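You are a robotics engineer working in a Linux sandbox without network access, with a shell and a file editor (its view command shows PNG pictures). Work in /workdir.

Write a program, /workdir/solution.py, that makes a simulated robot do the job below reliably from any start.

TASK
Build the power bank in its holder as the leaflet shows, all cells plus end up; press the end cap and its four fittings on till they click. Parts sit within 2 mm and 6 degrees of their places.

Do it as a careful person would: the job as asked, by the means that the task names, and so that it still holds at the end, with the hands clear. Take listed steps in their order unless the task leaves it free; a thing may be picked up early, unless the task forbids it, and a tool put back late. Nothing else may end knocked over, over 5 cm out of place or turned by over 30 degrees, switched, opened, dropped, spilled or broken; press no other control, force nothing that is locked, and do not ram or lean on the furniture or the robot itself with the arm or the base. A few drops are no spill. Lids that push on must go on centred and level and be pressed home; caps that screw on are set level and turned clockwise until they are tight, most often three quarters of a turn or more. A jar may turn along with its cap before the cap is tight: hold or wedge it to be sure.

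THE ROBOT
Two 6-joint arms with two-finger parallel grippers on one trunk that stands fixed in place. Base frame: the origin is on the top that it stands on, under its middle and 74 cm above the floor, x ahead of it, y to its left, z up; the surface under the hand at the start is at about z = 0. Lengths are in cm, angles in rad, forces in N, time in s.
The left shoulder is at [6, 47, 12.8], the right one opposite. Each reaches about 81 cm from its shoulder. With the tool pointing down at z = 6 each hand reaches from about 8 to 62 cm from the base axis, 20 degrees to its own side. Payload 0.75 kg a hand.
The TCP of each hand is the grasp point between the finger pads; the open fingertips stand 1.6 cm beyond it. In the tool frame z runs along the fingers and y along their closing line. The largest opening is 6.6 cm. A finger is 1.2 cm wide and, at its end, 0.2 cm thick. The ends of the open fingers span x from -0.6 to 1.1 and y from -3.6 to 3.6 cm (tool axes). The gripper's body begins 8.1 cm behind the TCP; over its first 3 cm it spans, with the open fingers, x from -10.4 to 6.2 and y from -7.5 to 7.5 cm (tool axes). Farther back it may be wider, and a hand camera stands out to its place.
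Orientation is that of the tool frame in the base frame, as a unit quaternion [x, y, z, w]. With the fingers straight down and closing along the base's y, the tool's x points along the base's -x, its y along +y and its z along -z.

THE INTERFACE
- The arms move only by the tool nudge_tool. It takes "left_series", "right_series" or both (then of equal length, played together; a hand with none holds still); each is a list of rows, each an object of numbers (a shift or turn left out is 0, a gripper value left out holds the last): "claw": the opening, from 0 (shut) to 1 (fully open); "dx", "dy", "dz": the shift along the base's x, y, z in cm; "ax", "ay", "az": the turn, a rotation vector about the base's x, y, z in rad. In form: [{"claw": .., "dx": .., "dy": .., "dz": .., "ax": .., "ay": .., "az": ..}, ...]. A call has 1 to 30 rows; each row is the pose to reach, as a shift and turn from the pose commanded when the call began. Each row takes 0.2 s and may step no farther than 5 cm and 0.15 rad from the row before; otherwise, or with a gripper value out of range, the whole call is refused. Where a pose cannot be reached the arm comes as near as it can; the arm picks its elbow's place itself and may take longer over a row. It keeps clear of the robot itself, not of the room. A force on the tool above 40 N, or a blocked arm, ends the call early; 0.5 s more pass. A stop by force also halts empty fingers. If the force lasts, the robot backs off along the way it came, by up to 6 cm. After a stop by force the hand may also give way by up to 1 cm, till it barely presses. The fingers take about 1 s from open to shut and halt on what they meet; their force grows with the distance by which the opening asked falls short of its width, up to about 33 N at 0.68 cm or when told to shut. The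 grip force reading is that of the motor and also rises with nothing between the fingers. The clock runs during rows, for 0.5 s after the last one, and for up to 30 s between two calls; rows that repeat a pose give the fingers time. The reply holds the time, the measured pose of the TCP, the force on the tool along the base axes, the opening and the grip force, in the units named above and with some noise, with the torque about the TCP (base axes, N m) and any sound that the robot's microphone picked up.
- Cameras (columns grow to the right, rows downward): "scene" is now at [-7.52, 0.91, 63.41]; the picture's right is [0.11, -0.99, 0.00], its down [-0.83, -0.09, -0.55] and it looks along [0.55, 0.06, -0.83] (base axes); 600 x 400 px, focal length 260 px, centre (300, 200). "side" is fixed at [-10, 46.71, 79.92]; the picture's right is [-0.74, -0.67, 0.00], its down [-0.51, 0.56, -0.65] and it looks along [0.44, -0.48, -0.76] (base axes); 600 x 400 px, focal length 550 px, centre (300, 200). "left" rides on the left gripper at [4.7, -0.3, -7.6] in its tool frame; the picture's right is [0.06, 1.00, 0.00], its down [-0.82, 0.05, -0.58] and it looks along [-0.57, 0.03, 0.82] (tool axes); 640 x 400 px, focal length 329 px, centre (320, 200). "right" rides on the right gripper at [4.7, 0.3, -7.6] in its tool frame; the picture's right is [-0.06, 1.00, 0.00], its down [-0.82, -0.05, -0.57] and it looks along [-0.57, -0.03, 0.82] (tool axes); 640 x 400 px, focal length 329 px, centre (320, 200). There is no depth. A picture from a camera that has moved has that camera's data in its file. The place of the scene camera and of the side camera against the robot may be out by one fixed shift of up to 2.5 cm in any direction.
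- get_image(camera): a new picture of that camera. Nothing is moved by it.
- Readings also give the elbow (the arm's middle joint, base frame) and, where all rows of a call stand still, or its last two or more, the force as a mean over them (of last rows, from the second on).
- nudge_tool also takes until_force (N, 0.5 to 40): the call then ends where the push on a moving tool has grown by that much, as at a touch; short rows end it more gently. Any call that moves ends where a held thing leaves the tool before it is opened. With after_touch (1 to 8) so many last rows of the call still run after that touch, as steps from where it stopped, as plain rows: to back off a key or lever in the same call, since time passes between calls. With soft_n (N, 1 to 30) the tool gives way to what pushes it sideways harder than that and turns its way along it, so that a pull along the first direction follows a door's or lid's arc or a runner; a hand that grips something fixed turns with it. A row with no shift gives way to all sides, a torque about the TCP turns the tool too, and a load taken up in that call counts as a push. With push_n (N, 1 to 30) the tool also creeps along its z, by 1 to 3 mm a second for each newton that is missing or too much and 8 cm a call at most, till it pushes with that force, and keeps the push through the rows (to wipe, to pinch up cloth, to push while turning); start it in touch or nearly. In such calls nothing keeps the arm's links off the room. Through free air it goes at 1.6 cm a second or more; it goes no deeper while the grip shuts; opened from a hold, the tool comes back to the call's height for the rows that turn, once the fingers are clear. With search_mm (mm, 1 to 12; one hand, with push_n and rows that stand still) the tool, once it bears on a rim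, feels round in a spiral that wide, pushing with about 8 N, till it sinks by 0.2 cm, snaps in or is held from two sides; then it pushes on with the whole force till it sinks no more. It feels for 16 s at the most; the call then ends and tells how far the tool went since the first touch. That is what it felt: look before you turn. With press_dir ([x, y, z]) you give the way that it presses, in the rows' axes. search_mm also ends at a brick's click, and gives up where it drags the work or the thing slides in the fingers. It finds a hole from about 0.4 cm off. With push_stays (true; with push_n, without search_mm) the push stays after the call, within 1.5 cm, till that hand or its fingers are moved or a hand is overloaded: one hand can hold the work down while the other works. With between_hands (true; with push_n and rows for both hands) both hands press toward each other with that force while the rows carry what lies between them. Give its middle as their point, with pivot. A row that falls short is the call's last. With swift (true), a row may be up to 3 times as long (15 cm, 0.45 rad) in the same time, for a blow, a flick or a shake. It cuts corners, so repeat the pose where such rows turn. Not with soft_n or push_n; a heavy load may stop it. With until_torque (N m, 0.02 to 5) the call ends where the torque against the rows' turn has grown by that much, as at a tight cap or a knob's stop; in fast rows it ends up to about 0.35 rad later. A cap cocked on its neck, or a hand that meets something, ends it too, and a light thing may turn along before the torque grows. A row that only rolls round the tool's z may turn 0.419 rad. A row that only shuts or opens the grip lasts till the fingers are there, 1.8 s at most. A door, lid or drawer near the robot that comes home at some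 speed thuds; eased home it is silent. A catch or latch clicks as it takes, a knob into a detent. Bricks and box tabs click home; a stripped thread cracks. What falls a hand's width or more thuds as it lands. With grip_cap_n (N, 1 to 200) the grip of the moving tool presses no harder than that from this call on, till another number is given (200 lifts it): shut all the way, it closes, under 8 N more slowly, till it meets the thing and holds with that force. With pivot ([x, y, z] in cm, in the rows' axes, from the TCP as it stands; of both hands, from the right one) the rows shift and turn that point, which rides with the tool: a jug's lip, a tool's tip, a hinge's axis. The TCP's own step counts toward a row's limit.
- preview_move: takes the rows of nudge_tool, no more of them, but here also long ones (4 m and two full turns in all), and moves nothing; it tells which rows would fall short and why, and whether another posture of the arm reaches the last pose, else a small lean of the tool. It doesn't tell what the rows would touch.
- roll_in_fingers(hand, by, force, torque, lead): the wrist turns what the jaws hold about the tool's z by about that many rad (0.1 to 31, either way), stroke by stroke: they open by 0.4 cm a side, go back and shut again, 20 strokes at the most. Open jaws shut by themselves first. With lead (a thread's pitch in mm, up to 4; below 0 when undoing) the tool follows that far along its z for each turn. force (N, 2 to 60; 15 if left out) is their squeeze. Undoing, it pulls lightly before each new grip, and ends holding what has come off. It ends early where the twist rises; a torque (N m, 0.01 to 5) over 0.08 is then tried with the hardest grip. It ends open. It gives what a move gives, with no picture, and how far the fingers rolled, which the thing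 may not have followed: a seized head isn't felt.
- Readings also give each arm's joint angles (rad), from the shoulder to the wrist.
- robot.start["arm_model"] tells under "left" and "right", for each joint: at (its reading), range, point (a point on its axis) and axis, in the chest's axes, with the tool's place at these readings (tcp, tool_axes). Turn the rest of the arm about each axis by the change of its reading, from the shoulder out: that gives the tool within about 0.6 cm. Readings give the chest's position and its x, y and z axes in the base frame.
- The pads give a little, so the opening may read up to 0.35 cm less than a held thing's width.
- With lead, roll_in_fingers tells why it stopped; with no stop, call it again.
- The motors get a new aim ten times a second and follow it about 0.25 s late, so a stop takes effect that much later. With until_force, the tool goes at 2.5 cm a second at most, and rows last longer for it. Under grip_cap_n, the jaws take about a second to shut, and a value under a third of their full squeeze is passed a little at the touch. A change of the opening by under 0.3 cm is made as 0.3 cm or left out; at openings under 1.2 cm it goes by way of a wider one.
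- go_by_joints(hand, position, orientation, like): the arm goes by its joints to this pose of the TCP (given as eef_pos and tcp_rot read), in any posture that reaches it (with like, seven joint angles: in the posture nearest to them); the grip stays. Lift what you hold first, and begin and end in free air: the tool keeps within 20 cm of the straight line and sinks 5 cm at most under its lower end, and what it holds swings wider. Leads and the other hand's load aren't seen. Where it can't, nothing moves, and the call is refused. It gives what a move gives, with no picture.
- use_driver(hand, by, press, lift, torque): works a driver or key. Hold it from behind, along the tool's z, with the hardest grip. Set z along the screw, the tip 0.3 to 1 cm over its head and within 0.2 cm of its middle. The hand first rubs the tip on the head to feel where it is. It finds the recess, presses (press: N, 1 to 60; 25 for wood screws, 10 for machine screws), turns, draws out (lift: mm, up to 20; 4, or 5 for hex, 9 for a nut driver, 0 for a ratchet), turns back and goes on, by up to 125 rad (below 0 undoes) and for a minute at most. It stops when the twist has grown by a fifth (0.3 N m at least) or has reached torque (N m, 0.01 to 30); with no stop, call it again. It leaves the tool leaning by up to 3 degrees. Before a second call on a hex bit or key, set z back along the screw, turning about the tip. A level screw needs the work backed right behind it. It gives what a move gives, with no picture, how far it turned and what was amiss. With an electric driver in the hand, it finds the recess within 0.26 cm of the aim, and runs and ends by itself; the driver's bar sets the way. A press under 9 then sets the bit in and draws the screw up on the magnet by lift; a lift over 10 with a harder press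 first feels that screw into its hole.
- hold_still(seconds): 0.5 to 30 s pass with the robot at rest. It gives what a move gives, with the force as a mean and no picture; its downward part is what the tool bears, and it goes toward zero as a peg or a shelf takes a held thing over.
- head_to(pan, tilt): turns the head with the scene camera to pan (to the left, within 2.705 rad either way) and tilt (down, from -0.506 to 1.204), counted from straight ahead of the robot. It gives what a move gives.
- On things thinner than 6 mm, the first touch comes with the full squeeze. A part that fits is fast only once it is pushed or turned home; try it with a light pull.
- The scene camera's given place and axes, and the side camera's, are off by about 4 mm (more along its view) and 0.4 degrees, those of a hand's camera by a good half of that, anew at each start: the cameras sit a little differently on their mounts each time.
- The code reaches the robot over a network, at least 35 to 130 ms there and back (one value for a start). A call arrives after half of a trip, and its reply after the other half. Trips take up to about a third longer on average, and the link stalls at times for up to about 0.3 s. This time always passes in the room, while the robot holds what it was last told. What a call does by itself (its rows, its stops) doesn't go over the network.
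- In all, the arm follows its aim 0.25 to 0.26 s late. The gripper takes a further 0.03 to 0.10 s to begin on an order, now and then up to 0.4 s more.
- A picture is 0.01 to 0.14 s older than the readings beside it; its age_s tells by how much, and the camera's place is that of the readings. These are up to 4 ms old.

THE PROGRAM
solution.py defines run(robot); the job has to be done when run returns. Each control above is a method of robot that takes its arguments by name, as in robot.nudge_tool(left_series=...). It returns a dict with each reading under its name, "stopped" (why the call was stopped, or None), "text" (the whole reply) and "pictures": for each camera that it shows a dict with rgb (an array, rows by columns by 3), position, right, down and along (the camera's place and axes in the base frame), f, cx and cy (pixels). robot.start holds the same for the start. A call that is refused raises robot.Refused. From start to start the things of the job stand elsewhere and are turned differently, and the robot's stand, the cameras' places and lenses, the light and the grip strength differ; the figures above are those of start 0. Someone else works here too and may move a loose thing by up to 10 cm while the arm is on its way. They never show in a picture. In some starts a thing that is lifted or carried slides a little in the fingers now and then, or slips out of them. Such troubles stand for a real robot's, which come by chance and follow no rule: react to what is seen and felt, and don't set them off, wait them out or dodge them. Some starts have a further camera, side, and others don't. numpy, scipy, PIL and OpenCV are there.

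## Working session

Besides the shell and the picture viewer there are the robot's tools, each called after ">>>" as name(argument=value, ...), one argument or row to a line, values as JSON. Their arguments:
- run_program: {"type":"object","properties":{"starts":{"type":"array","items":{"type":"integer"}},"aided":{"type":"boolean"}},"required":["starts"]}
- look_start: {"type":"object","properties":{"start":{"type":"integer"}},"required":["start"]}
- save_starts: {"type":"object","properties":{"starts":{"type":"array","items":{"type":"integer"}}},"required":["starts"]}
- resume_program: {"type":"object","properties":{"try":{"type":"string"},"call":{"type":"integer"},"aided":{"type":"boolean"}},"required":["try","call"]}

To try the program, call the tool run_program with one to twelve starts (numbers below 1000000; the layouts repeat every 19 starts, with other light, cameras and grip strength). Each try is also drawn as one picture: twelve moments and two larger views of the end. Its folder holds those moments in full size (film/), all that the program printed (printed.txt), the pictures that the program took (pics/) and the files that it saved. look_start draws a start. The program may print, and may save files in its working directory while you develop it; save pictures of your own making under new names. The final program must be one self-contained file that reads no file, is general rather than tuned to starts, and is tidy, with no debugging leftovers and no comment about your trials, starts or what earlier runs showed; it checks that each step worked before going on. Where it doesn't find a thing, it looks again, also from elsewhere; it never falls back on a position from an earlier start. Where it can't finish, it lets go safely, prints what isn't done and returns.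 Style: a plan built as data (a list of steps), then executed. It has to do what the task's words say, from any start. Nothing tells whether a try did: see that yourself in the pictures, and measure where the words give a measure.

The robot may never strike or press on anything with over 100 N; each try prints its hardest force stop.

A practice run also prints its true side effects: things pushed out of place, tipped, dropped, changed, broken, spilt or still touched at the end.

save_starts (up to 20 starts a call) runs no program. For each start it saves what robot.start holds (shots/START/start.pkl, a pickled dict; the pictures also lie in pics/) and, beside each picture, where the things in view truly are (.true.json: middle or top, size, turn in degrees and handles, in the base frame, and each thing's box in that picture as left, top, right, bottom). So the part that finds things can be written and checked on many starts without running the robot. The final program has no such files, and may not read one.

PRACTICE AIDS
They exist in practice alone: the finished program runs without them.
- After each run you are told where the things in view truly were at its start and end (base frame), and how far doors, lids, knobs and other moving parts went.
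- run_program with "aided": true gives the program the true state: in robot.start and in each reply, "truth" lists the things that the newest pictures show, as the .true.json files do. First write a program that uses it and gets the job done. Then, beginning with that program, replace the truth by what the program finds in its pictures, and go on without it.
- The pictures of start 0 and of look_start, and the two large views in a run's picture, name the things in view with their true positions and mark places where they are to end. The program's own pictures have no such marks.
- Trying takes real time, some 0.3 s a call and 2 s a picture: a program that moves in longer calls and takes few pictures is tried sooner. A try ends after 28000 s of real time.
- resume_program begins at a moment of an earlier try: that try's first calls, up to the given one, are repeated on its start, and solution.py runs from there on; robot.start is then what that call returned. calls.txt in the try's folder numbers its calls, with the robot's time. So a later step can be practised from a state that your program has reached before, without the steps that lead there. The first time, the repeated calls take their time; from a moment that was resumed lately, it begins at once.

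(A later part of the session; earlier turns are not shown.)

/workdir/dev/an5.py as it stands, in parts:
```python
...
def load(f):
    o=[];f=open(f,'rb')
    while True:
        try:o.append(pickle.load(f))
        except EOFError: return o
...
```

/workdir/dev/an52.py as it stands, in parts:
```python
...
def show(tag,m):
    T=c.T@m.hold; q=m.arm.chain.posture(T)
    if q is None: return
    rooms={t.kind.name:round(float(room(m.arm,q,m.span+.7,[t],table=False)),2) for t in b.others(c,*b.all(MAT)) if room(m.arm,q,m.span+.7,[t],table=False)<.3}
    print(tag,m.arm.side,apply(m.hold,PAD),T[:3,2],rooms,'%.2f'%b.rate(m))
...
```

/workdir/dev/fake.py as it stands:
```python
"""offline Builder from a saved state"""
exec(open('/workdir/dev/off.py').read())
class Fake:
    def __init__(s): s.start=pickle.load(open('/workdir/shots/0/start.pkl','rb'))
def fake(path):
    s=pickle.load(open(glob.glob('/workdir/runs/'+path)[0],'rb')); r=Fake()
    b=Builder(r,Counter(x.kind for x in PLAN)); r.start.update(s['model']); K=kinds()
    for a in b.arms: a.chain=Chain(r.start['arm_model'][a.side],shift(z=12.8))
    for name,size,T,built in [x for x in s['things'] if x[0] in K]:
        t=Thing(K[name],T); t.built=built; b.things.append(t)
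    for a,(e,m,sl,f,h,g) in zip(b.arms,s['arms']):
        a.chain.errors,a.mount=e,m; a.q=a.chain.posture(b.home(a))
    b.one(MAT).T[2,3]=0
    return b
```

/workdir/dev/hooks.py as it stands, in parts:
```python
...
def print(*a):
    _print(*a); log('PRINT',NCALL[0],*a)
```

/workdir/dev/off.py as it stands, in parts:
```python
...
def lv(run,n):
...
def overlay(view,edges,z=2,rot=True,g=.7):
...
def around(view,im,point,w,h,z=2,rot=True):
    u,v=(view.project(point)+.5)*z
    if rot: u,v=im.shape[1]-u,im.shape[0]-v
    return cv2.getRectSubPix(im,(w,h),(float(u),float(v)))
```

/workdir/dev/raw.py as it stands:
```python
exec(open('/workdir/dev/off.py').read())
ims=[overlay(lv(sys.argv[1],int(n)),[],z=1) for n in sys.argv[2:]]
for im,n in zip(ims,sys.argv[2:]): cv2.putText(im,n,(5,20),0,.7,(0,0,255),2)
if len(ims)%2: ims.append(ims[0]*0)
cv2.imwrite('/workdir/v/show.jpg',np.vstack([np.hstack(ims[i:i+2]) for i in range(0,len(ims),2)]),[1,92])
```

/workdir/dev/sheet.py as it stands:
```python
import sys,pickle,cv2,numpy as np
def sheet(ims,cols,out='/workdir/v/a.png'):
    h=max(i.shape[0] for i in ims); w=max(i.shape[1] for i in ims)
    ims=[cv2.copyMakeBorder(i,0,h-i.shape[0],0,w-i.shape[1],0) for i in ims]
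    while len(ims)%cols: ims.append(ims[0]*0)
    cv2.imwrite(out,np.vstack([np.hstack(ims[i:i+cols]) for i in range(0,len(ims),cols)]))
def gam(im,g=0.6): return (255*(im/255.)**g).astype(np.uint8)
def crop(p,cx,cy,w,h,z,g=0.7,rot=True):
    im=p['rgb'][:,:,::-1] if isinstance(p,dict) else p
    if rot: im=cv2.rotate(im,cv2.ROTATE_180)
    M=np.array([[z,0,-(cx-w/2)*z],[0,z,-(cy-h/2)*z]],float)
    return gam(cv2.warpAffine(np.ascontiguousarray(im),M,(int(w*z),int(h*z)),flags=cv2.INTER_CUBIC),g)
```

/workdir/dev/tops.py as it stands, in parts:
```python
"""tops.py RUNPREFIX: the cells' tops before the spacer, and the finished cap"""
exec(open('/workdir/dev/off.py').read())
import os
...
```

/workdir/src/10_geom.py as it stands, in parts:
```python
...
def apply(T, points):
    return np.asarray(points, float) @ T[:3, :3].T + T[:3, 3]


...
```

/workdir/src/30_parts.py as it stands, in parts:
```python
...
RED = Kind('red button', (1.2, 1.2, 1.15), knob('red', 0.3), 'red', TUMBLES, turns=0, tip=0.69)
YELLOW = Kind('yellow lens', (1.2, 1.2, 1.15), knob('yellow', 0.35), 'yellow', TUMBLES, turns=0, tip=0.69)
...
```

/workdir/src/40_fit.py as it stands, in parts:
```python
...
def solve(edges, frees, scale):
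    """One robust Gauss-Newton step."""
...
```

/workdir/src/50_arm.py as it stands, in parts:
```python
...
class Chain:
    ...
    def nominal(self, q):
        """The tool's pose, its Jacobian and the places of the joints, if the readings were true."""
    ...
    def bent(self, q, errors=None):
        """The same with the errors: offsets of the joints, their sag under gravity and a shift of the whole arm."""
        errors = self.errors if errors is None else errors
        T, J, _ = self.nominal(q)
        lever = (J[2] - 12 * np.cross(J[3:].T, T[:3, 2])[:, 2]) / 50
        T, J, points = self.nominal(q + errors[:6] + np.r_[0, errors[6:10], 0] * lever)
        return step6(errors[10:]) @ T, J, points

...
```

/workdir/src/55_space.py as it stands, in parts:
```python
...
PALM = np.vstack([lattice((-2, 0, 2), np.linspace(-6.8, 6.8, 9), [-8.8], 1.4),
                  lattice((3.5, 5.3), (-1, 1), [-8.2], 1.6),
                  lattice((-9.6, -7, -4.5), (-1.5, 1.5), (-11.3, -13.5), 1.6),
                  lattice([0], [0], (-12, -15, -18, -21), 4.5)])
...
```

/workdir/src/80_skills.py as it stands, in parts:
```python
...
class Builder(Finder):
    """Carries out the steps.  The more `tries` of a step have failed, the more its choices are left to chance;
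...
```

```bash
cd /workdir; for f in runs/03[789]_*/log.txt runs/05[12]_*/log.txt runs/029_*/log.txt; do grep -A12 PUSHHOME $f | grep "SINK\|PRESS" | sed "s|^|$(basename $(dirname $f)) |" | cut -c1-150; done | head -40; echo; for f in runs/03[789]_*/log.txt runs/05[12]_*/log.txt; do awk -v r=$(basename $(dirname $f)) '/^STEP/{s=$3} /PRESS/{printf "%s:%s%s ", s,$2,($5=="True"?"":"!")} END{print r}' $f; done; sed -n 90,175p dev/hooks.py | grep -n -A8 "'press'\|push_home"
```

```text
037_start128   SINK 788 from [-0.5  0.1  6.2] mm [-0.4 -0.1  0.3] deg rests 0.13 owed 0.40 now [ 0.1 -0.1  1.3] mm [ 0.2 -0.3  0.4] deg
037_start128   PRESS 5 steps, clicked True [-1.  -0.6 -1.2] mm [0.1 0.1 0.1] deg
037_start128   SINK 859 from [-0.5 -0.6  5.5] mm [-0.3  0.1  0.2] deg rests 0.15 owed 0.42 now [ 1.  -0.1  1.5] mm [ 0.3 -0.4  0.1] deg
037_start128   PRESS -1 steps, clicked True [0. 0. 0.] mm [0. 0. 0.] deg
037_start131   SINK 852 from [-0.1 -0.7  6.1] mm [-0.1 -0.1  0.5] deg rests 0.17 owed 0.40 now [0.5 0.7 1.7] mm [ 0.1 -0.2  0.6] deg
037_start131   PRESS 1 steps, clicked True [ 0.2 -0.6 -0.8] mm [-0.1 -0.3  0. ] deg
037_start133   SINK 1062 from [-0.4  0.4  7.8] mm [-0.2  0.1  0.3] deg rests 0.24 owed 0.37 now [ 0.6 -0.7  2.4] mm [-0.6 -0.2  0.5] deg
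037_start133   PRESS 2 steps, clicked True [-1.   0.6 -1. ] mm [ 0.2 -0.2  0. ] deg
038_start136   SINK 885 from [ 0.1 -0.   5.4] mm [-0.   0.2 -0.1] deg rests 0.22 owed 0.37 now [0.1 0.3 2.2] mm [ 0.4  0.1 -0.1] deg
038_start136   PRESS 2 steps, clicked True [-0.8 -0.7 -0.8] mm [0.2 0.1 0. ] deg
038_start138   SINK 1062 from [ 0.1 -0.1  5.6] mm [-0.1  0.2  0.3] deg rests 0.22 owed 0.45 now [0.5 0.8 2.2] mm [0.4 0.2 0.3] deg
038_start138   PRESS 1 steps, clicked True [-0.4 -0.4 -0.9] mm [ 0.1 -0.1  0. ] deg
038_start140   SINK 1081 from [ 0.7 -0.8  4.4] mm [-0.5  0.  -0.1] deg rests 0.28 owed 0.44 now [ 1.  -0.4  2.8] mm [-0.1 -0.1 -0.2] deg
038_start140   PRESS 3 steps, clicked True [-0.5 -0.2 -0.8] mm [-0.4 -0.1 -0.2] deg
038_start141   SINK 1204 from [-0.4 -0.7  4.6] mm [ 0.2 -0.2  0.1] deg rests 0.11 owed 0.42 now [ 0.6 -0.2  1.1] mm [ 0.3 -0.6  0. ] deg
038_start141   PRESS -1 steps, clicked True [0. 0. 0.] mm [0. 0. 0.] deg
039_start145   SINK 1085 from [-0.6  0.9  4.8] mm [ 0.8  0.3 -0.1] deg rests 0.11 owed 0.36 now [0.3 0.2 1.1] mm [ 0.4  0.  -0.1] deg
039_start145   PRESS 3 steps, clicked True [-0.9  0.6  0. ] mm [-0.2 -0.3 -0. ] deg
039_start150   SINK 880 from [-0.4  0.5  7. ] mm [-0.  -0.1  0.1] deg rests 0.61 owed 0.51 now [0.7 1.  6.1] mm [ 0.4 -0.3  0.2] deg
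039_start150   PRESS 4 steps, clicked False [-2.7 -1.3 -3.8] mm [-0.3 -0.   0.1] deg
039_start150   SINK 901 from [0.1 0.8 5.8] mm [ 0.2 -0.4  0.4] deg rests 0.08 owed 0.49 now [0.2 0.2 0.8] mm [ 0.8 -0.6  0.4] deg
039_start150   PRESS -1 steps, clicked True [0. 0. 0.] mm [0. 0. 0.] deg
051_start152   SINK 1222 from [0.7 0.6 5.1] mm [0.2 0.1 0.3] deg rests 0.31 owed 0.54 now [ 0.1 -0.6  3.1] mm [-0.3 -0.2  0.4] deg
051_start152   PRESS 5 steps, clicked True [-1.6  1.5 -1.1] mm [ 0.1  0.1 -0.2] deg
052_start164   SINK 824 from [-0.2  0.3  6.6] mm [0.4 0.1 0.3] deg rests 0.64 owed 0.38 now [0.6 0.6 6.4] mm [ 0.7 -0.1  0.2] deg
052_start164   PRESS 5 steps, clicked False [-1.1 -0.2 -0.1] mm [ 0.  -0.   0.1] deg
052_start164   SINK 842 from [-0.3 -0.   6.5] mm [0.1 0.1 0.1] deg rests 0.60 owed 0.35 now [0.6 0.4 6. ] mm [ 0.4 -0.2  0.1] deg
052_start164   PRESS 4 steps, clicked False [-0.6 -0.2 -0.1] mm [-0.  -0.3  0.3] deg
052_start164   SINK 861 from [0.3 0.3 6.5] mm [0.1 0.1 0.1] deg rests 0.60 owed 0.35 now [0.7 0.4 6. ] mm [ 0.3 -0.1  0.1] deg
052_start164   PRESS 5 steps, clicked False [-1.  -0.3 -0.2] mm [ 0.4 -0.1 -0.1] deg
029_start115   SINK 956 from [1.  0.4 7.1] mm [-0.1 -0.2  0.2] deg rests 0.25 owed 0.40 now [ 0.3 -0.4  2.5] mm [-0.2 -0.5  0.2] deg
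029_start115   PRESS 2 steps, clicked True [-0.   0.7 -1. ] mm [-0.2 -0.2 -0. ] deg

end:5! end:5 red:5! red:-1 yellow:2 port:4 port:5 037_start128
end:2 red:-1 yellow:3 port:1 port:4 037_start129
end:1 red:-1 yellow:1 port:2 port:5 037_start130
end:3 red:-1 yellow:7! yellow:1 port:6 port:5 037_start131
end:5 red:-1 yellow:3 port:6 port:2 037_start132
end:5 red:-1 yellow:4 port:2 port:2 037_start133
end:7 red:1 yellow:2 port:3 port:1 037_start134
end:1 red:-1 yellow:1 port:4 port:3 038_start135
end:1 red:-1 yellow:4 port:2 port:3 038_start136
end:1 red:-1 yellow:-1 port:2 port:6 038_start137
end:2 red:-1 yellow:2 port:4 port:1 038_start138
end:2 red:-1 yellow:1 port:1 port:2 038_start139
end:1 red:-1 yellow:2 port:5 port:3 038_start140
end:3 red:-1 yellow:4 port:3 port:2 038_start141
end:3 red:-1 yellow:1 port:5 port:3 038_start142
end:4 red:-1 yellow:1 port:2 port:5 039_start143
end:2 red:-1 yellow:2 port:4 port:3 039_start144
end:5 red:-1 yellow:1 port:3 port:3 039_start145
end:-1 red:-1 yellow:2 port:2 port:4 039_start146
039_start147
039_start148
end:4 red:-1 yellow:1 port:5 port:2 039_start149
end:2 red:-1 yellow:8! yellow:4! yellow:-1 port:5 port:1 039_start150
end:2 red:-1 yellow:1 port:4 port:2 051_start151
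end:4 red:5! red:-1 yellow:2 port:5 port:5 051_start152
end:6 red:-1 yellow:7 port:1 port:2 051_start153
end:1 red:-1 yellow:1 port:5 port:5 051_start154
end:1 red:-1 yellow:1 port:5 port:2 051_start155
end:4 red:-1 yellow:-1 port:5 port:3 051_start156
end:2 red:-1 yellow:3 port:2 port:4 051_start157
end:-1 red:-1 yellow:4 port:4 port:5 051_start158
end:3 red:-1 yellow:1 port:2 port:4 052_start159
end:4 red:-1 yellow:-1 port:4 port:5 052_start160
end:-1 red:-1 yellow:3 port:5 port:3 052_start161
052_start162
end:2 red:-1 yellow:3 port:5 port:5 052_start163
end:3 red:6! red:5! red:4! red:5! yellow:2 port:4 port:5 052_start164
end:4 red:-1 yellow:1 port:3 port:4 052_start165
end:5 red:-1 yellow:4 port:4 port:1 052_start166
35:@wrap_method(Arm,'press')
36-def _(old,self):
37-    T=self.T; n=NCALL[0]; old(self); log('  PRESS',NCALL[0]-n-1,'steps, clicked',self.clicked,v6(gap6(T,self.T)))
38-@wrap_method(Arm,'jaws')
39-def _(old,self,w):
40-    T=self.T; old(self,w); log('  jaws',v6(gap6(T,self.T)),'w',self.width)
41-@wrap_method(Builder,'pick')
42-def _(old,self,m):
43-    T=m.thing.T@m.hold; log(' PICK',NCALL[0],m.thing.kind.name,m.arm.side,m.thing.middle,'tilt %.0f'%(tilt_of(m.thing.T)/DEG),'gap',m.gap,'tool z',T[:3,2]); old(self,m); log('  tips in part',apply(inv(m.arm.grip),TIPS)[:,2])
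--
52:@wrap_method(Builder,'push_home')
53-def _(old,self,m,step):
54-    log(' PUSHHOME',NCALL[0]); old(self,m,step)
55-@wrap_method(Builder,'correct_range')
56-def _(old,arm,lower):
57-    log('  RANGE %.2f'%lower); old(arm,lower)
58-@wrap_method(Bench,'track')
59-def _(old,self,views,view,*a):
60-    old(self,views,view,*a)
```

```bash
cd /workdir; cat > dev/an67.py <<'E'
exec(open('/workdir/dev/fake.py').read())
def moves(run):
    f=open('runs/%s/moves.pkl'%run,'rb')
    while True:
        try: yield pickle.load(f)
        except EOFError: return
b=fake('052_start162/f481.pkl'); arm=b.arms[0]
for n,side,rows,q0,q,tq,J,t,st,how in moves('052_start162'):
    if n in (473,475,484,486,488,489,491,494):
        T,_,j=arm.chain.bent(q); pts=apply(T,PALM[:,:3]); k=np.hypot(*(pts[:,:2]-arm.chain.shoulder[:2]).T)
        print(n,'tcp',T[:3,3],'z',T[:3,2],'x',T[:3,0],'elbow',j[2],'wrist',j[4],'q',q,'palm r %.1f z %.1f'%((k-PALM[:,3]).min(),pts[(k-PALM[:,3]).argmin(),2]))
print(arm.chain.range)
b=fake('052_start164/s11.pkl'); arm=b.arms[1]
for n,side,rows,q0,q,tq,J,t,st,how in moves('052_start164'):
    if 800<=n<=812 or 820<=n<=832:
        T,J,j=arm.chain.bent(q); J0=arm.chain.nominal(q)[1]; w=np.linalg.solve(J0.T,tq)
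        print(n,side,'row',rows[-1][:3],'tcp',T[:3,3],'z',T[:3,2],'F',w[:3]*100,'tq',tq)
E
python dev/an67.py; python dev/raw.py 052_start164 788 795 816 818 834 873
```

```text
473 tcp [ 8.84 20.61 10.24] z [ 0.09  0.01 -1.  ] x [ 1.   -0.05  0.08] elbow [ 6.   47.17 43.39] wrist [ 6.9  20.15 30.37] q [ 1.55 -0.19  2.23 -0.16  1.13 -1.63] palm r 18.2 z 19.0
475 tcp [ 7.85 15.63  7.3 ] z [ 0.11  0.01 -0.99] x [ 0.99 -0.05  0.11] elbow [ 5.9  41.01 42.8 ] wrist [ 5.46 15.29 27.35] q [ 1.6   0.01  2.12 -0.2   1.04 -1.56] palm r 23.2 z 15.9
484 tcp [ 8.15 26.36 10.33] z [ 0.08  0.23 -0.97] x [ 0.81 -0.58 -0.07] elbow [ 5.99 48.31 43.36] wrist [ 6.31 21.49 29.91] q [ 1.57 -0.23  2.28 -0.16  1.34 -2.19] palm r 15.2 z 20.6
486 tcp [ 5.62 24.08  7.09] z [ 0.09  0.09 -0.99] x [ 0.83 -0.55  0.03] elbow [ 6.02 47.19 43.39] wrist [ 3.54 22.1  27.11] q [ 1.68 -0.19  2.36 -0.16  1.1  -2.02] palm r 15.6 z 16.6
488 tcp [ 5.59 29.43  3.99] z [ 0.6  -0.07 -0.8 ] x [ 0.68 -0.49  0.55] elbow [ 5.05 45.77 43.35] wrist [-6.53 30.74 20.11] q [ 2.24 -0.13  2.61 -0.67  1.14 -1.07] palm r 9.5 z 11.5
489 tcp [ 5.12 28.93  3.75] z [ 0.61 -0.25 -0.75] x [ 0.62 -0.44  0.65] elbow [ 5.07 46.08 43.36] wrist [-7.27 33.84 18.9 ] q [ 2.37 -0.14  2.69 -0.82  1.09 -0.84] palm r 8.6 z 9.8
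491 tcp [ 5.12 28.97  3.66] z [ 0.62 -0.25 -0.75] x [ 0.61 -0.44  0.66] elbow [ 4.91 45.92 43.35] wrist [-7.34 33.9  18.74] q [ 2.38 -0.14  2.69 -0.82  1.09 -0.84] palm r 8.6 z 9.7
494 tcp [ 5.14 28.98  3.63] z [ 0.62 -0.25 -0.75] x [ 0.61 -0.45  0.66] elbow [ 4.89 45.9  43.35] wrist [-7.32 33.89 18.72] q [ 2.37 -0.13  2.69 -0.82  1.09 -0.84] palm r 8.6 z 9.7
[[-3.05  3.05]
 [-1.82  1.22]
 [ 0.03  3.11]
 [-3.05  3.05]
 [-1.83  2.2 ]
 [-3.05  3.05]]
800 right row [-0.06 -0.07 -0.28] tcp [30.77 -3.92 12.96] z [-0.  0. -1.] F [ 8.2 11.3  4.5] tq [-0.64 -1.74 -4.15 -0.15 -2.32 -0.05]
801 right row [-0.    0.02 -0.29] tcp [30.75 -3.93 12.79] z [-0.  0. -1.] F [ 7.2 11.1  4.3] tq [-0.29 -1.67 -3.96  0.02 -2.19 -0.03]
802 right row [ 0.    0.02 -0.31] tcp [30.79 -3.9  12.59] z [-0.  0. -1.] F [ 9.7 13.4  8.3] tq [-0.8  -3.63 -5.91 -0.17 -2.8  -0.01]
803 right row [-0.02  0.   -0.25] tcp [30.79 -3.87 12.57] z [ 0.    0.01 -1.  ] F [ 9.5 14.1 11. ] tq [-0.54 -4.95 -6.83 -0.12 -2.9  -0.01]
804 right row [-0.02 -0.02 -0.21] tcp [30.79 -3.87 12.56] z [ 0.    0.01 -1.  ] F [ 9.1 13.9 11.9] tq [-0.43 -5.37 -7.01 -0.03 -2.81 -0.  ]
805 right row [-0.05 -0.09 -0.49] tcp [30.75 -3.9  12.53] z [ 0.    0.01 -1.  ] F [4.6 7.3 9.6] tq [-0.14 -4.89 -5.09 -0.01 -1.88 -0.02]
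806 right row [-0.05 -0.09 -0.49] tcp [30.68 -3.91 12.44] z [ 0.    0.01 -1.  ] F [ 3.7  6.8 13.5] tq [ 0.15 -6.52 -5.76  0.19 -1.43 -0.06]
807 right row [-0.05 -0.09 -0.49] tcp [30.66 -3.92 12.43] z [ 0.    0.01 -1.  ] F [ 6.6 10.  18.3] tq [-0.32 -8.71 -8.04 -0.09 -2.1  -0.03]
808 right row [-0.05 -0.09 -0.49] tcp [30.66 -3.93 12.43] z [ 0.    0.01 -1.  ] F [ 0.6  2.7 17.2] tq [ 0.4  -8.67 -5.99  0.16 -0.77 -0.01]
809 right row [-0.05 -0.09 -0.49] tcp [30.59 -3.93 12.4 ] z [ 0.    0.01 -1.  ] F [ 1.9  2.4 20.7] tq [ -0.25 -10.33  -7.08  -0.09  -0.8    0.02]
810 right row [-0.05 -0.09 -0.49] tcp [30.57 -3.94 12.38] z [ 0.    0.01 -1.  ] F [ 5.1  8.2 28.1] tq [ -0.17 -13.48 -10.39   0.04  -1.63   0.01]
811 right row [0.32 0.54 2.93] tcp [30.56 -3.94 12.42] z [ 0.    0.01 -1.  ] F [ -7.2 -10.   -2.3] tq [ 0.62  0.66  3.15  0.22  1.94 -0.02]
812 right row [0.   0.   0.37] tcp [30.56 -3.95 12.42] z [ 0.    0.01 -1.  ] F [-3.2 -4.  -1.4] tq [0.37 0.39 1.33 0.06 0.7  0.  ]
820 right row [ 0.47  0.16 -1.25] tcp [30.97 -3.72 14.24] z [ 0.01  0.01 -1.  ] F [0.9 3.9 7. ] tq [ 0.57 -3.02 -2.57  0.37 -0.38  0.02]
821 right row [-0.35 -0.07 -0.66] tcp [30.75 -3.78 13.57] z [ 0.    0.01 -1.  ] F [2.  4.6 5.8] tq [ 0.27 -2.46 -2.51  0.05 -0.63  0.01]
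822 right row [ 0.04 -0.09 -0.48] tcp [30.74 -3.85 13.13] z [ 0.    0.01 -1.  ] F [ 3.2  6.7 10.2] tq [ 0.22 -4.5  -4.28  0.09 -0.99  0.08]
823 right row [ 0.01 -0.02 -0.21] tcp [30.79 -3.84 13.12] z [ 0.    0.01 -1.  ] F [ 5.3  9.8 14.6] tq [ 0.13 -6.61 -6.42  0.02 -1.69  0.04]
824 right row [-0.05 -0.   -0.19] tcp [30.82 -3.83 13.11] z [ 0.    0.01 -1.  ] F [ 6.3 11.7 17.8] tq [ 0.19 -8.15 -7.86  0.16 -2.1   0.03]
825 right row [-0.05 -0.09 -0.49] tcp [30.83 -3.83 13.1 ] z [ 0.01  0.01 -1.  ] F [ 6.2 10.  19.2] tq [-0.16 -8.93 -8.02 -0.01 -1.89 -0.01]
826 right row [-0.05 -0.09 -0.49] tcp [30.82 -3.84 13.11] z [ 0.01  0.01 -1.  ] F [ 5.9 10.6 23.6] tq [  0.09 -10.99  -9.34   0.18  -1.88   0.03]
827 right row [-0.05 -0.09 -0.49] tcp [30.81 -3.85 13.1 ] z [ 0.01  0.01 -1.  ] F [ 1.4  2.5 22.1] tq [  0.03 -10.8   -7.23   0.11  -0.55  -0.01]
828 right row [-0.05 -0.09 -0.49] tcp [30.81 -3.86 13.09] z [ 0.01  0.01 -1.  ] F [-1.8 -1.7 22.4] tq [  0.29 -11.28  -6.41   0.09   0.18   0.05]
829 right row [-0.05 -0.09 -0.49] tcp [30.8  -3.86 13.07] z [ 0.01  0.01 -1.  ] F [-0.9 -0.5 26.1] tq [  0.24 -13.02  -7.78   0.01  -0.04   0.01]
830 right row [-0.05 -0.09 -0.49] tcp [30.71 -3.85 13.1 ] z [ 0.    0.01 -1.  ] F [-5.6 -8.9 -3.3] tq [0.18 1.2  3.07 0.06 1.71 0.01]
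831 right row [0.   0.   0.38] tcp [30.63 -3.97 13.2 ] z [ 0.    0.01 -1.  ] F [-4.5 -6.9 -3.6] tq [ 0.22  1.76  3.03  0.16  1.68 -0.  ]
832 right row [0.2  0.08 1.76] tcp [30.88 -3.84 15.55] z [ 0.01  0.   -1.  ] F [-10.1 -18.2  -6.9] tq [-0.15  2.44  6.05 -0.14  3.76 -0.05]
```

View /workdir/v/show.jpg

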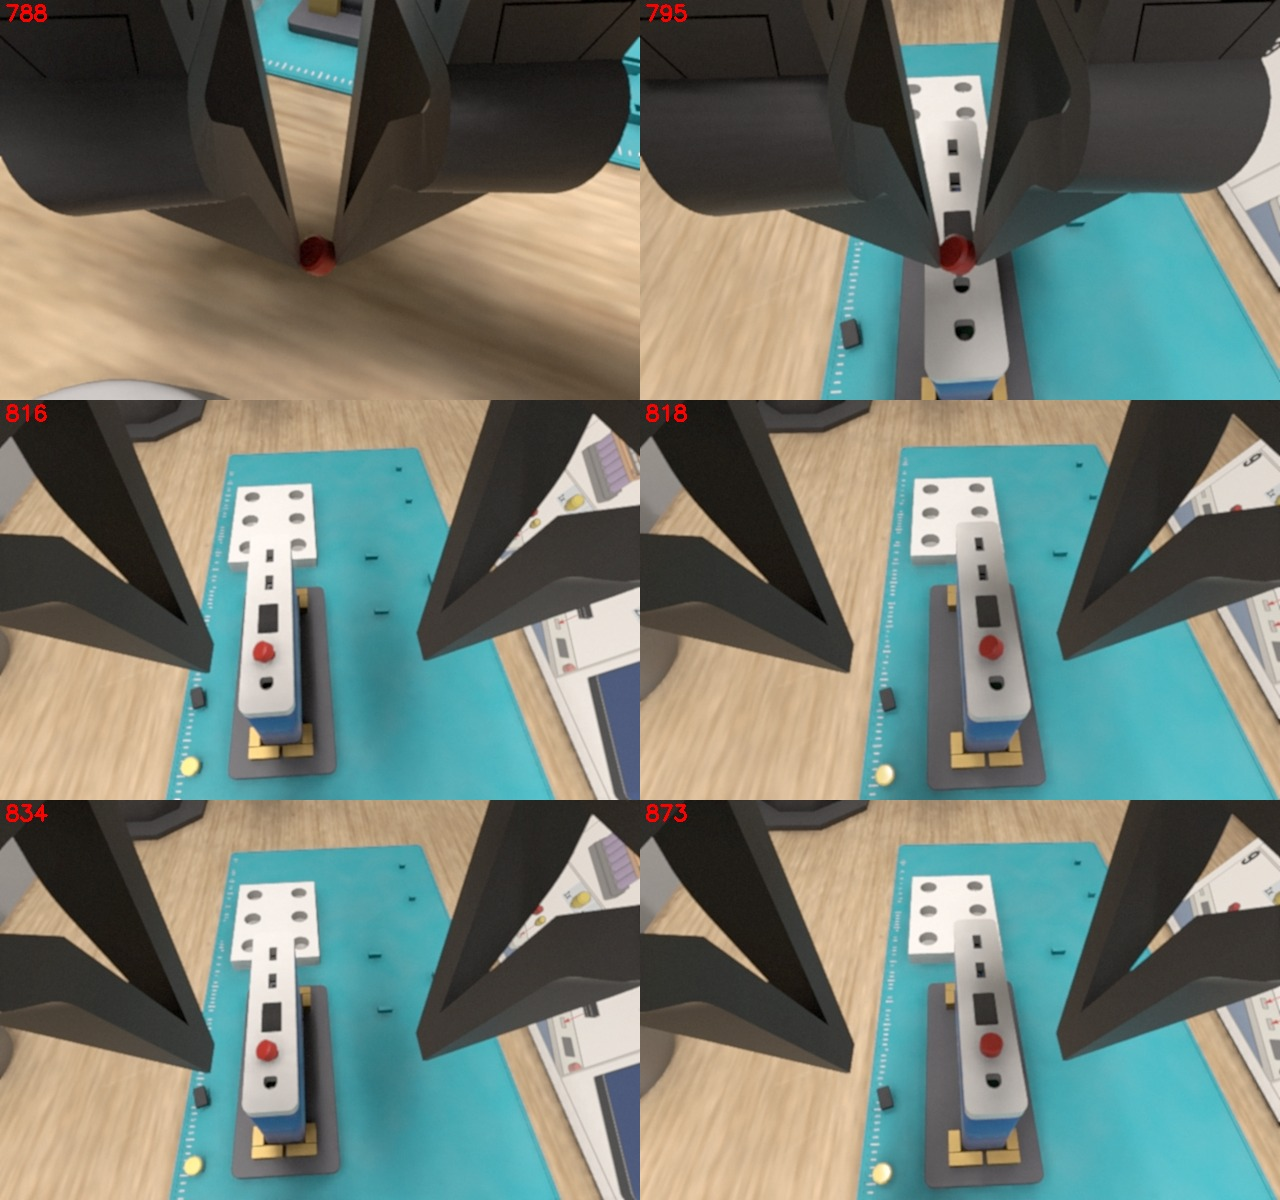

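```bash
cd /workdir; cat > dev/an68.py <<'E'
exec(open('/workdir/dev/off.py').read())
ims=[]
for run,ns in (('052_start164',(775,777,780,788,795,816,818,834,836,855,871,873)),('039_start150',(871,873,875,877,892,894))):
  for n in ns:
    try: v=lv(run,n)
    except Exception: continue
    g=[t for t in v.things if t.kind is (RED if '164' in run else YELLOW)][0]
    ims.append(around(v,overlay(v,[],z=7),g.middle,320,320,z=7)); cv2.putText(ims[-1],str(n),(5,20),0,.7,(0,0,255),2)
while len(ims)%4: ims.append(ims[0]*0)
cv2.imwrite('v/show.jpg',np.vstack([np.hstack(ims[i:i+4]) for i in range(0,len(ims),4)]))
E
python dev/an68.py; sed -n '/STEP 13/,/STEP 14/p' runs/039_start150/log.txt | grep -v "creep\|stops so far" | cut -c1-150 | tail -32
```

```text
  locate 845 end cap agree 0.71 moved [ 1.1 -0.7  0. ] mm [ 0.  -0.   0.6] deg at [19.64 -1.2   9.48] tilt 0.2
  locate 845 end cap agree 0.71 moved [ 1.1 -0.8  0.1] mm [ 0.  -0.   0.5] deg at [19.65 -1.2   9.49] tilt 0.2
  locate 845 end cap agree 0.71 moved [ 1.1 -0.8  0.1] mm [ 0.  -0.   0.5] deg at [19.65 -1.2   9.49] tilt 0.2
  grip 848 True agree 0.86 moved [-1.2  0.   1.8] mm [-0.   0.7 -0. ] deg w 1.16
  locate 848 end cap agree 0.84 moved [-0.1  0.1 -0.2] mm [ 0. -0.  0.] deg at [19.63 -1.19  9.46] tilt 0.2
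  SINK 857 from [-0.3 -0.5  6.4] mm [ 0.4 -0.  -0. ] deg rests 0.24 owed 0.34 now [0.1 0.4 2.4] mm [ 1.3 -0.3  0.1] deg
  PRESS 8 steps, clicked False [-0.1 -1.6 -4.5] mm [-0.2  0.1  0. ] deg
  jaws [0.2 0.6 0.5] mm [-0. -0. -0.] deg w 1.98
  locate 871 yellow lens agree 0.92 moved [-0.8 -0.6  0.1] mm [-0.  0. -0.] deg at [19.58 -6.25  9.94] tilt 0.2
  locate 873 yellow lens agree 0.91 moved [ 0.1 -0.1  0. ] mm [-0.  0. -0.] deg at [19.59 -6.26  9.95] tilt 0.2
  locate 873 yellow lens agree 0.78 moved [1.  1.  1.5] mm [-0.2  0.7  0. ] deg at [19.69 -6.17 10.09] tilt 0.6
  locate 873 end cap agree 0.98 moved [ 0. -0. -0.] mm [-0.  -0.  -0.1] deg at [19.57 -1.26  9.47] tilt 0.2
RESULT yellow lens True [1.1 1.  1.5] mm [-0.2  0.7  0.1] deg
 PUSHHOME 873
  SINK 880 from [-0.4  0.5  7. ] mm [-0.  -0.1  0.1] deg rests 0.61 owed 0.51 now [0.7 1.  6.1] mm [ 0.4 -0.3  0.2] deg
  PRESS 4 steps, clicked False [-2.7 -1.3 -3.8] mm [-0.3 -0.   0.1] deg
  locate 889 yellow lens agree 1.00 moved [ 0.2  0.6 -0.1] mm [-0. -0. -0.] deg at [19.61 -6.21  9.94] tilt 0.2
  locate 891 yellow lens agree 0.97 moved [0.3 0.2 0.1] mm [-0. -0. -0.] deg at [19.63 -6.19  9.95] tilt 0.2
  locate 891 yellow lens agree 0.79 moved [-0.2 -0.1 -0.1] mm [-0.1 -0.4 -0. ] deg at [19.61 -6.2   9.94] tilt 0.6
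  locate 891 end cap agree 0.99 moved [ 0. -0.  0.] mm [-0. -0.  0.] deg at [19.62 -1.19  9.48] tilt 0.2
RESULT yellow lens True [-0.3 -0.1 -0.1] mm [-0.1 -0.4 -0. ] deg
 PUSHHOME 891
   call 899 {} {'heard': 'snap'} F [2.2, 7.0, 16.9]
  SINK 901 from [0.1 0.8 5.8] mm [ 0.2 -0.4  0.4] deg rests 0.08 owed 0.49 now [0.2 0.2 0.8] mm [ 0.8 -0.6  0.4] deg
  PRESS -1 steps, clicked True [0. 0. 0.] mm [0. 0. 0.] deg
  locate 905 yellow lens agree 1.00 moved [-0.3  0.1 -0.2] mm [0. 0. 0.] deg at [19.61 -6.18  9.93] tilt 0.2
  locate 907 yellow lens agree 0.98 moved [0.1 0.1 0.1] mm [ 0. -0.  0.] deg at [19.62 -6.16  9.94] tilt 0.2
  locate 907 yellow lens agree 0.93 moved [ 0.  -0.1  0.1] mm [ 0.2 -0.3  0. ] deg at [19.63 -6.18  9.95] tilt 0.5
  locate 907 end cap agree 0.98 moved [-0. -0.  0.] mm [ 0.  -0.   0.1] deg at [19.6  -1.16  9.47] tilt 0.2
RESULT yellow lens True [-0.  -0.1  0.1] mm [ 0.2 -0.3 -0.1] deg
SAVED s13.pkl call 907
STEP 14 port cover 907 time 1030 cpu 93
```

View /workdir/v/show.jpg

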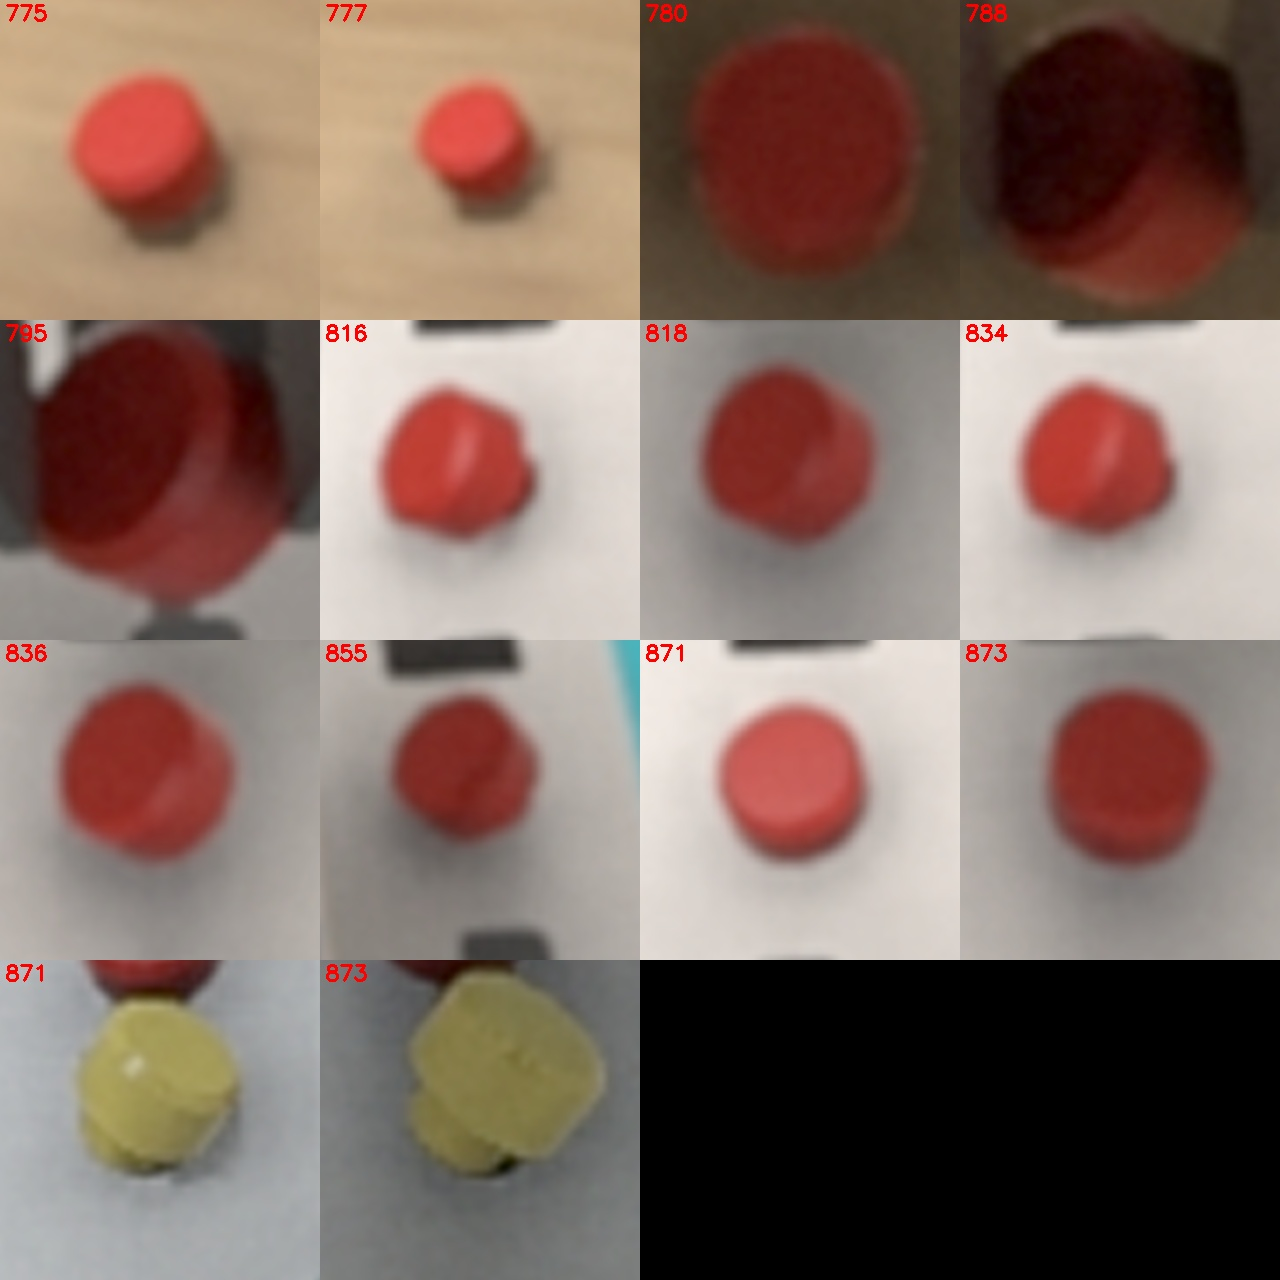

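```bash
cd /workdir; cat > dev/an69.py <<'E'
exec(open('/workdir/dev/fake.py').read())
import os
def moves(run):
    f=open('runs/%s/moves.pkl'%run,'rb')
    while True:
        try: yield pickle.load(f)
        except EOFError: return
b=Builder(Fake(),Counter()); A={a.side:a for a in b.arms}; rows_=[]
for d in sorted(glob.glob('runs/0[345]*/moves.pkl')):
    run=d.split('/')[1]
    for m in moves(run):
        n,side,rows,q0,q,tq,J,t,st,how=m; a=A[side]
        if q[2]<2.3: continue
        T,_,j=a.chain.nominal(q); T0=a.chain.nominal(q0)[0]
        pts=apply(T,PALM[:,:3]); k=np.hypot(*(pts[:,:2]-a.chain.shoulder[:2]).T)-PALM[:,3]
        miss=np.linalg.norm(T[:3,3]-T0[:3,3]-rows[-1][:3])
        rows_.append((run,n,side,q[2],k.min(),pts[k.argmin(),2],miss,st,np.hypot(*(j[4]-a.chain.shoulder)[:2]),j[4][2]))
seen=Counter()
print('closest palm')
for r in sorted(rows_,key=lambda r:r[4]):
    seen[r[0]]+=1
    if seen[r[0]]<=2 and len(seen)<14: print('%s %d %s q2 %.2f palm r %.1f z %.1f miss %.1f %s wrist r %.1f z %.1f'%r)
seen=Counter(); print('most folded')
for r in sorted(rows_,key=lambda r:-r[3]):
    seen[r[0]]+=1
    if seen[r[0]]<=1 and len(seen)<10: print('%s %d %s q2 %.2f palm r %.1f z %.1f miss %.1f %s wrist r %.1f z %.1f'%r)
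E
python dev/an69.py; f=runs/052_start166/log.txt; grep "^STEP\|SEARCHED\|SETDOWN\|PRINT" $f | cut -c1-100; grep -c EXAMINE $f
```

```text
closest palm
050_start148 1120 right q2 2.65 palm r -2.8 z 34.1 miss 6.5 False wrist r 1.9 z 33.1
052_start162 758 left q2 2.62 palm r 8.4 z 15.8 miss 0.1 False wrist r 17.9 z 24.2
052_start162 616 left q2 2.67 palm r 8.4 z 13.1 miss 0.5 False wrist r 18.0 z 21.3
050_start148 1078 right q2 2.48 palm r 9.8 z 20.3 miss 0.3 False wrist r 22.7 z 24.0
051_start157 397 right q2 2.70 palm r 10.1 z 11.1 miss 0.2 False wrist r 18.2 z 18.8
051_start157 400 right q2 2.71 palm r 10.1 z 9.6 miss 0.2 False wrist r 18.4 z 16.9
039_start148 1521 left q2 2.36 palm r 10.4 z 23.3 miss 0.5 False wrist r 18.6 z 34.4
039_start148 2149 left q2 2.35 palm r 10.4 z 23.5 miss 0.6 False wrist r 18.6 z 34.6
032_start126 941 left q2 2.35 palm r 10.5 z 23.4 miss 0.6 False wrist r 18.6 z 34.5
031_start126 2207 left q2 2.35 palm r 10.6 z 23.3 miss 0.5 False wrist r 18.8 z 34.4
032_start126 2249 left q2 2.35 palm r 10.6 z 23.3 miss 0.6 False wrist r 18.8 z 34.4
031_start126 890 left q2 2.35 palm r 10.7 z 23.3 miss 0.5 False wrist r 18.9 z 34.4
031_start118 126 left q2 2.42 palm r 11.6 z 20.5 miss 0.7 False wrist r 18.4 z 32.4
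051_start156 99 left q2 2.34 palm r 11.8 z 22.7 miss 0.4 False wrist r 20.1 z 33.8
037_start131 425 left q2 2.39 palm r 12.6 z 19.5 miss 0.6 False wrist r 21.9 z 29.6
039_start143 102 left q2 2.31 palm r 12.6 z 22.9 miss 0.4 False wrist r 21.0 z 33.9
037_start131 416 left q2 2.40 palm r 12.6 z 19.0 miss 0.5 False wrist r 21.7 z 29.4
039_start150 425 left q2 2.39 palm r 12.7 z 19.6 miss 0.5 False wrist r 22.0 z 29.7
052_start164 99 left q2 2.39 palm r 12.7 z 20.6 miss 0.6 False wrist r 19.2 z 32.5
039_start150 417 left q2 2.43 palm r 12.7 z 17.8 miss 0.5 False wrist r 21.9 z 28.0
039_start145 118 left q2 2.37 palm r 13.0 z 21.0 miss 0.4 False wrist r 19.6 z 32.9
most folded
051_start157 400 right q2 2.71 palm r 10.1 z 9.6 miss 0.2 False wrist r 18.4 z 16.9
052_start162 615 left q2 2.70 palm r 8.6 z 10.0 miss 0.0 False wrist r 18.2 z 18.3
050_start148 1120 right q2 2.65 palm r -2.8 z 34.1 miss 6.5 False wrist r 1.9 z 33.1
045_start148 646 left q2 2.57 palm r 17.3 z 6.9 miss 0.2 False wrist r 22.5 z 16.8
031_start127 409 left q2 2.52 palm r 15.3 z 5.9 miss 0.4 False wrist r 24.2 z 14.5
051_start156 887 right q2 2.51 palm r 15.8 z 10.6 miss 0.6 False wrist r 22.2 z 22.6
038_start135 995 right q2 2.51 palm r 16.5 z 10.2 miss 0.5 False wrist r 22.4 z 22.4
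031_start116 939 right q2 2.51 palm r 16.5 z 10.2 miss 0.6 False wrist r 22.5 z 22.3
051_start154 908 right q2 2.50 palm r 16.5 z 10.2 miss 0.0 False wrist r 22.6 z 22.4
STEP 0 cell 43 time 66 cpu 11
SEARCHED time 230 cpu 49
STEP 1 cell 195 time 287 cpu 53
STEP 2 cell 244 time 329 cpu 57
STEP 3 cell 312 time 409 cpu 61
STEP 4 cell 364 time 476 cpu 64
STEP 5 cell 419 time 562 cpu 67
 SETDOWN 438 cell [41. 39.  0.]
 SETDOWN 468 cell [41. 39.  0.]
STEP 6 spacer 563 time 808 cpu 74
STEP 7 contact strip 621 time 922 cpu 81
STEP 8 board 668 time 1002 cpu 84
STEP 9 gauge 734 time 1107 cpu 90
STEP 10 sleeve 1087 time 1782 cpu 118
STEP 11 end cap 1239 time 2111 cpu 139
STEP 12 red button 1311 time 2230 cpu 142
STEP 13 yellow lens 1352 time 2303 cpu 145
STEP 14 port cover 1411 time 2398 cpu 147
STEP 15 port cover 1468 time 2508 cpu 150
 SETDOWN 1483 port cover [ 14. -12.   0.]
PRINT 1537 The power bank is built.
19
```

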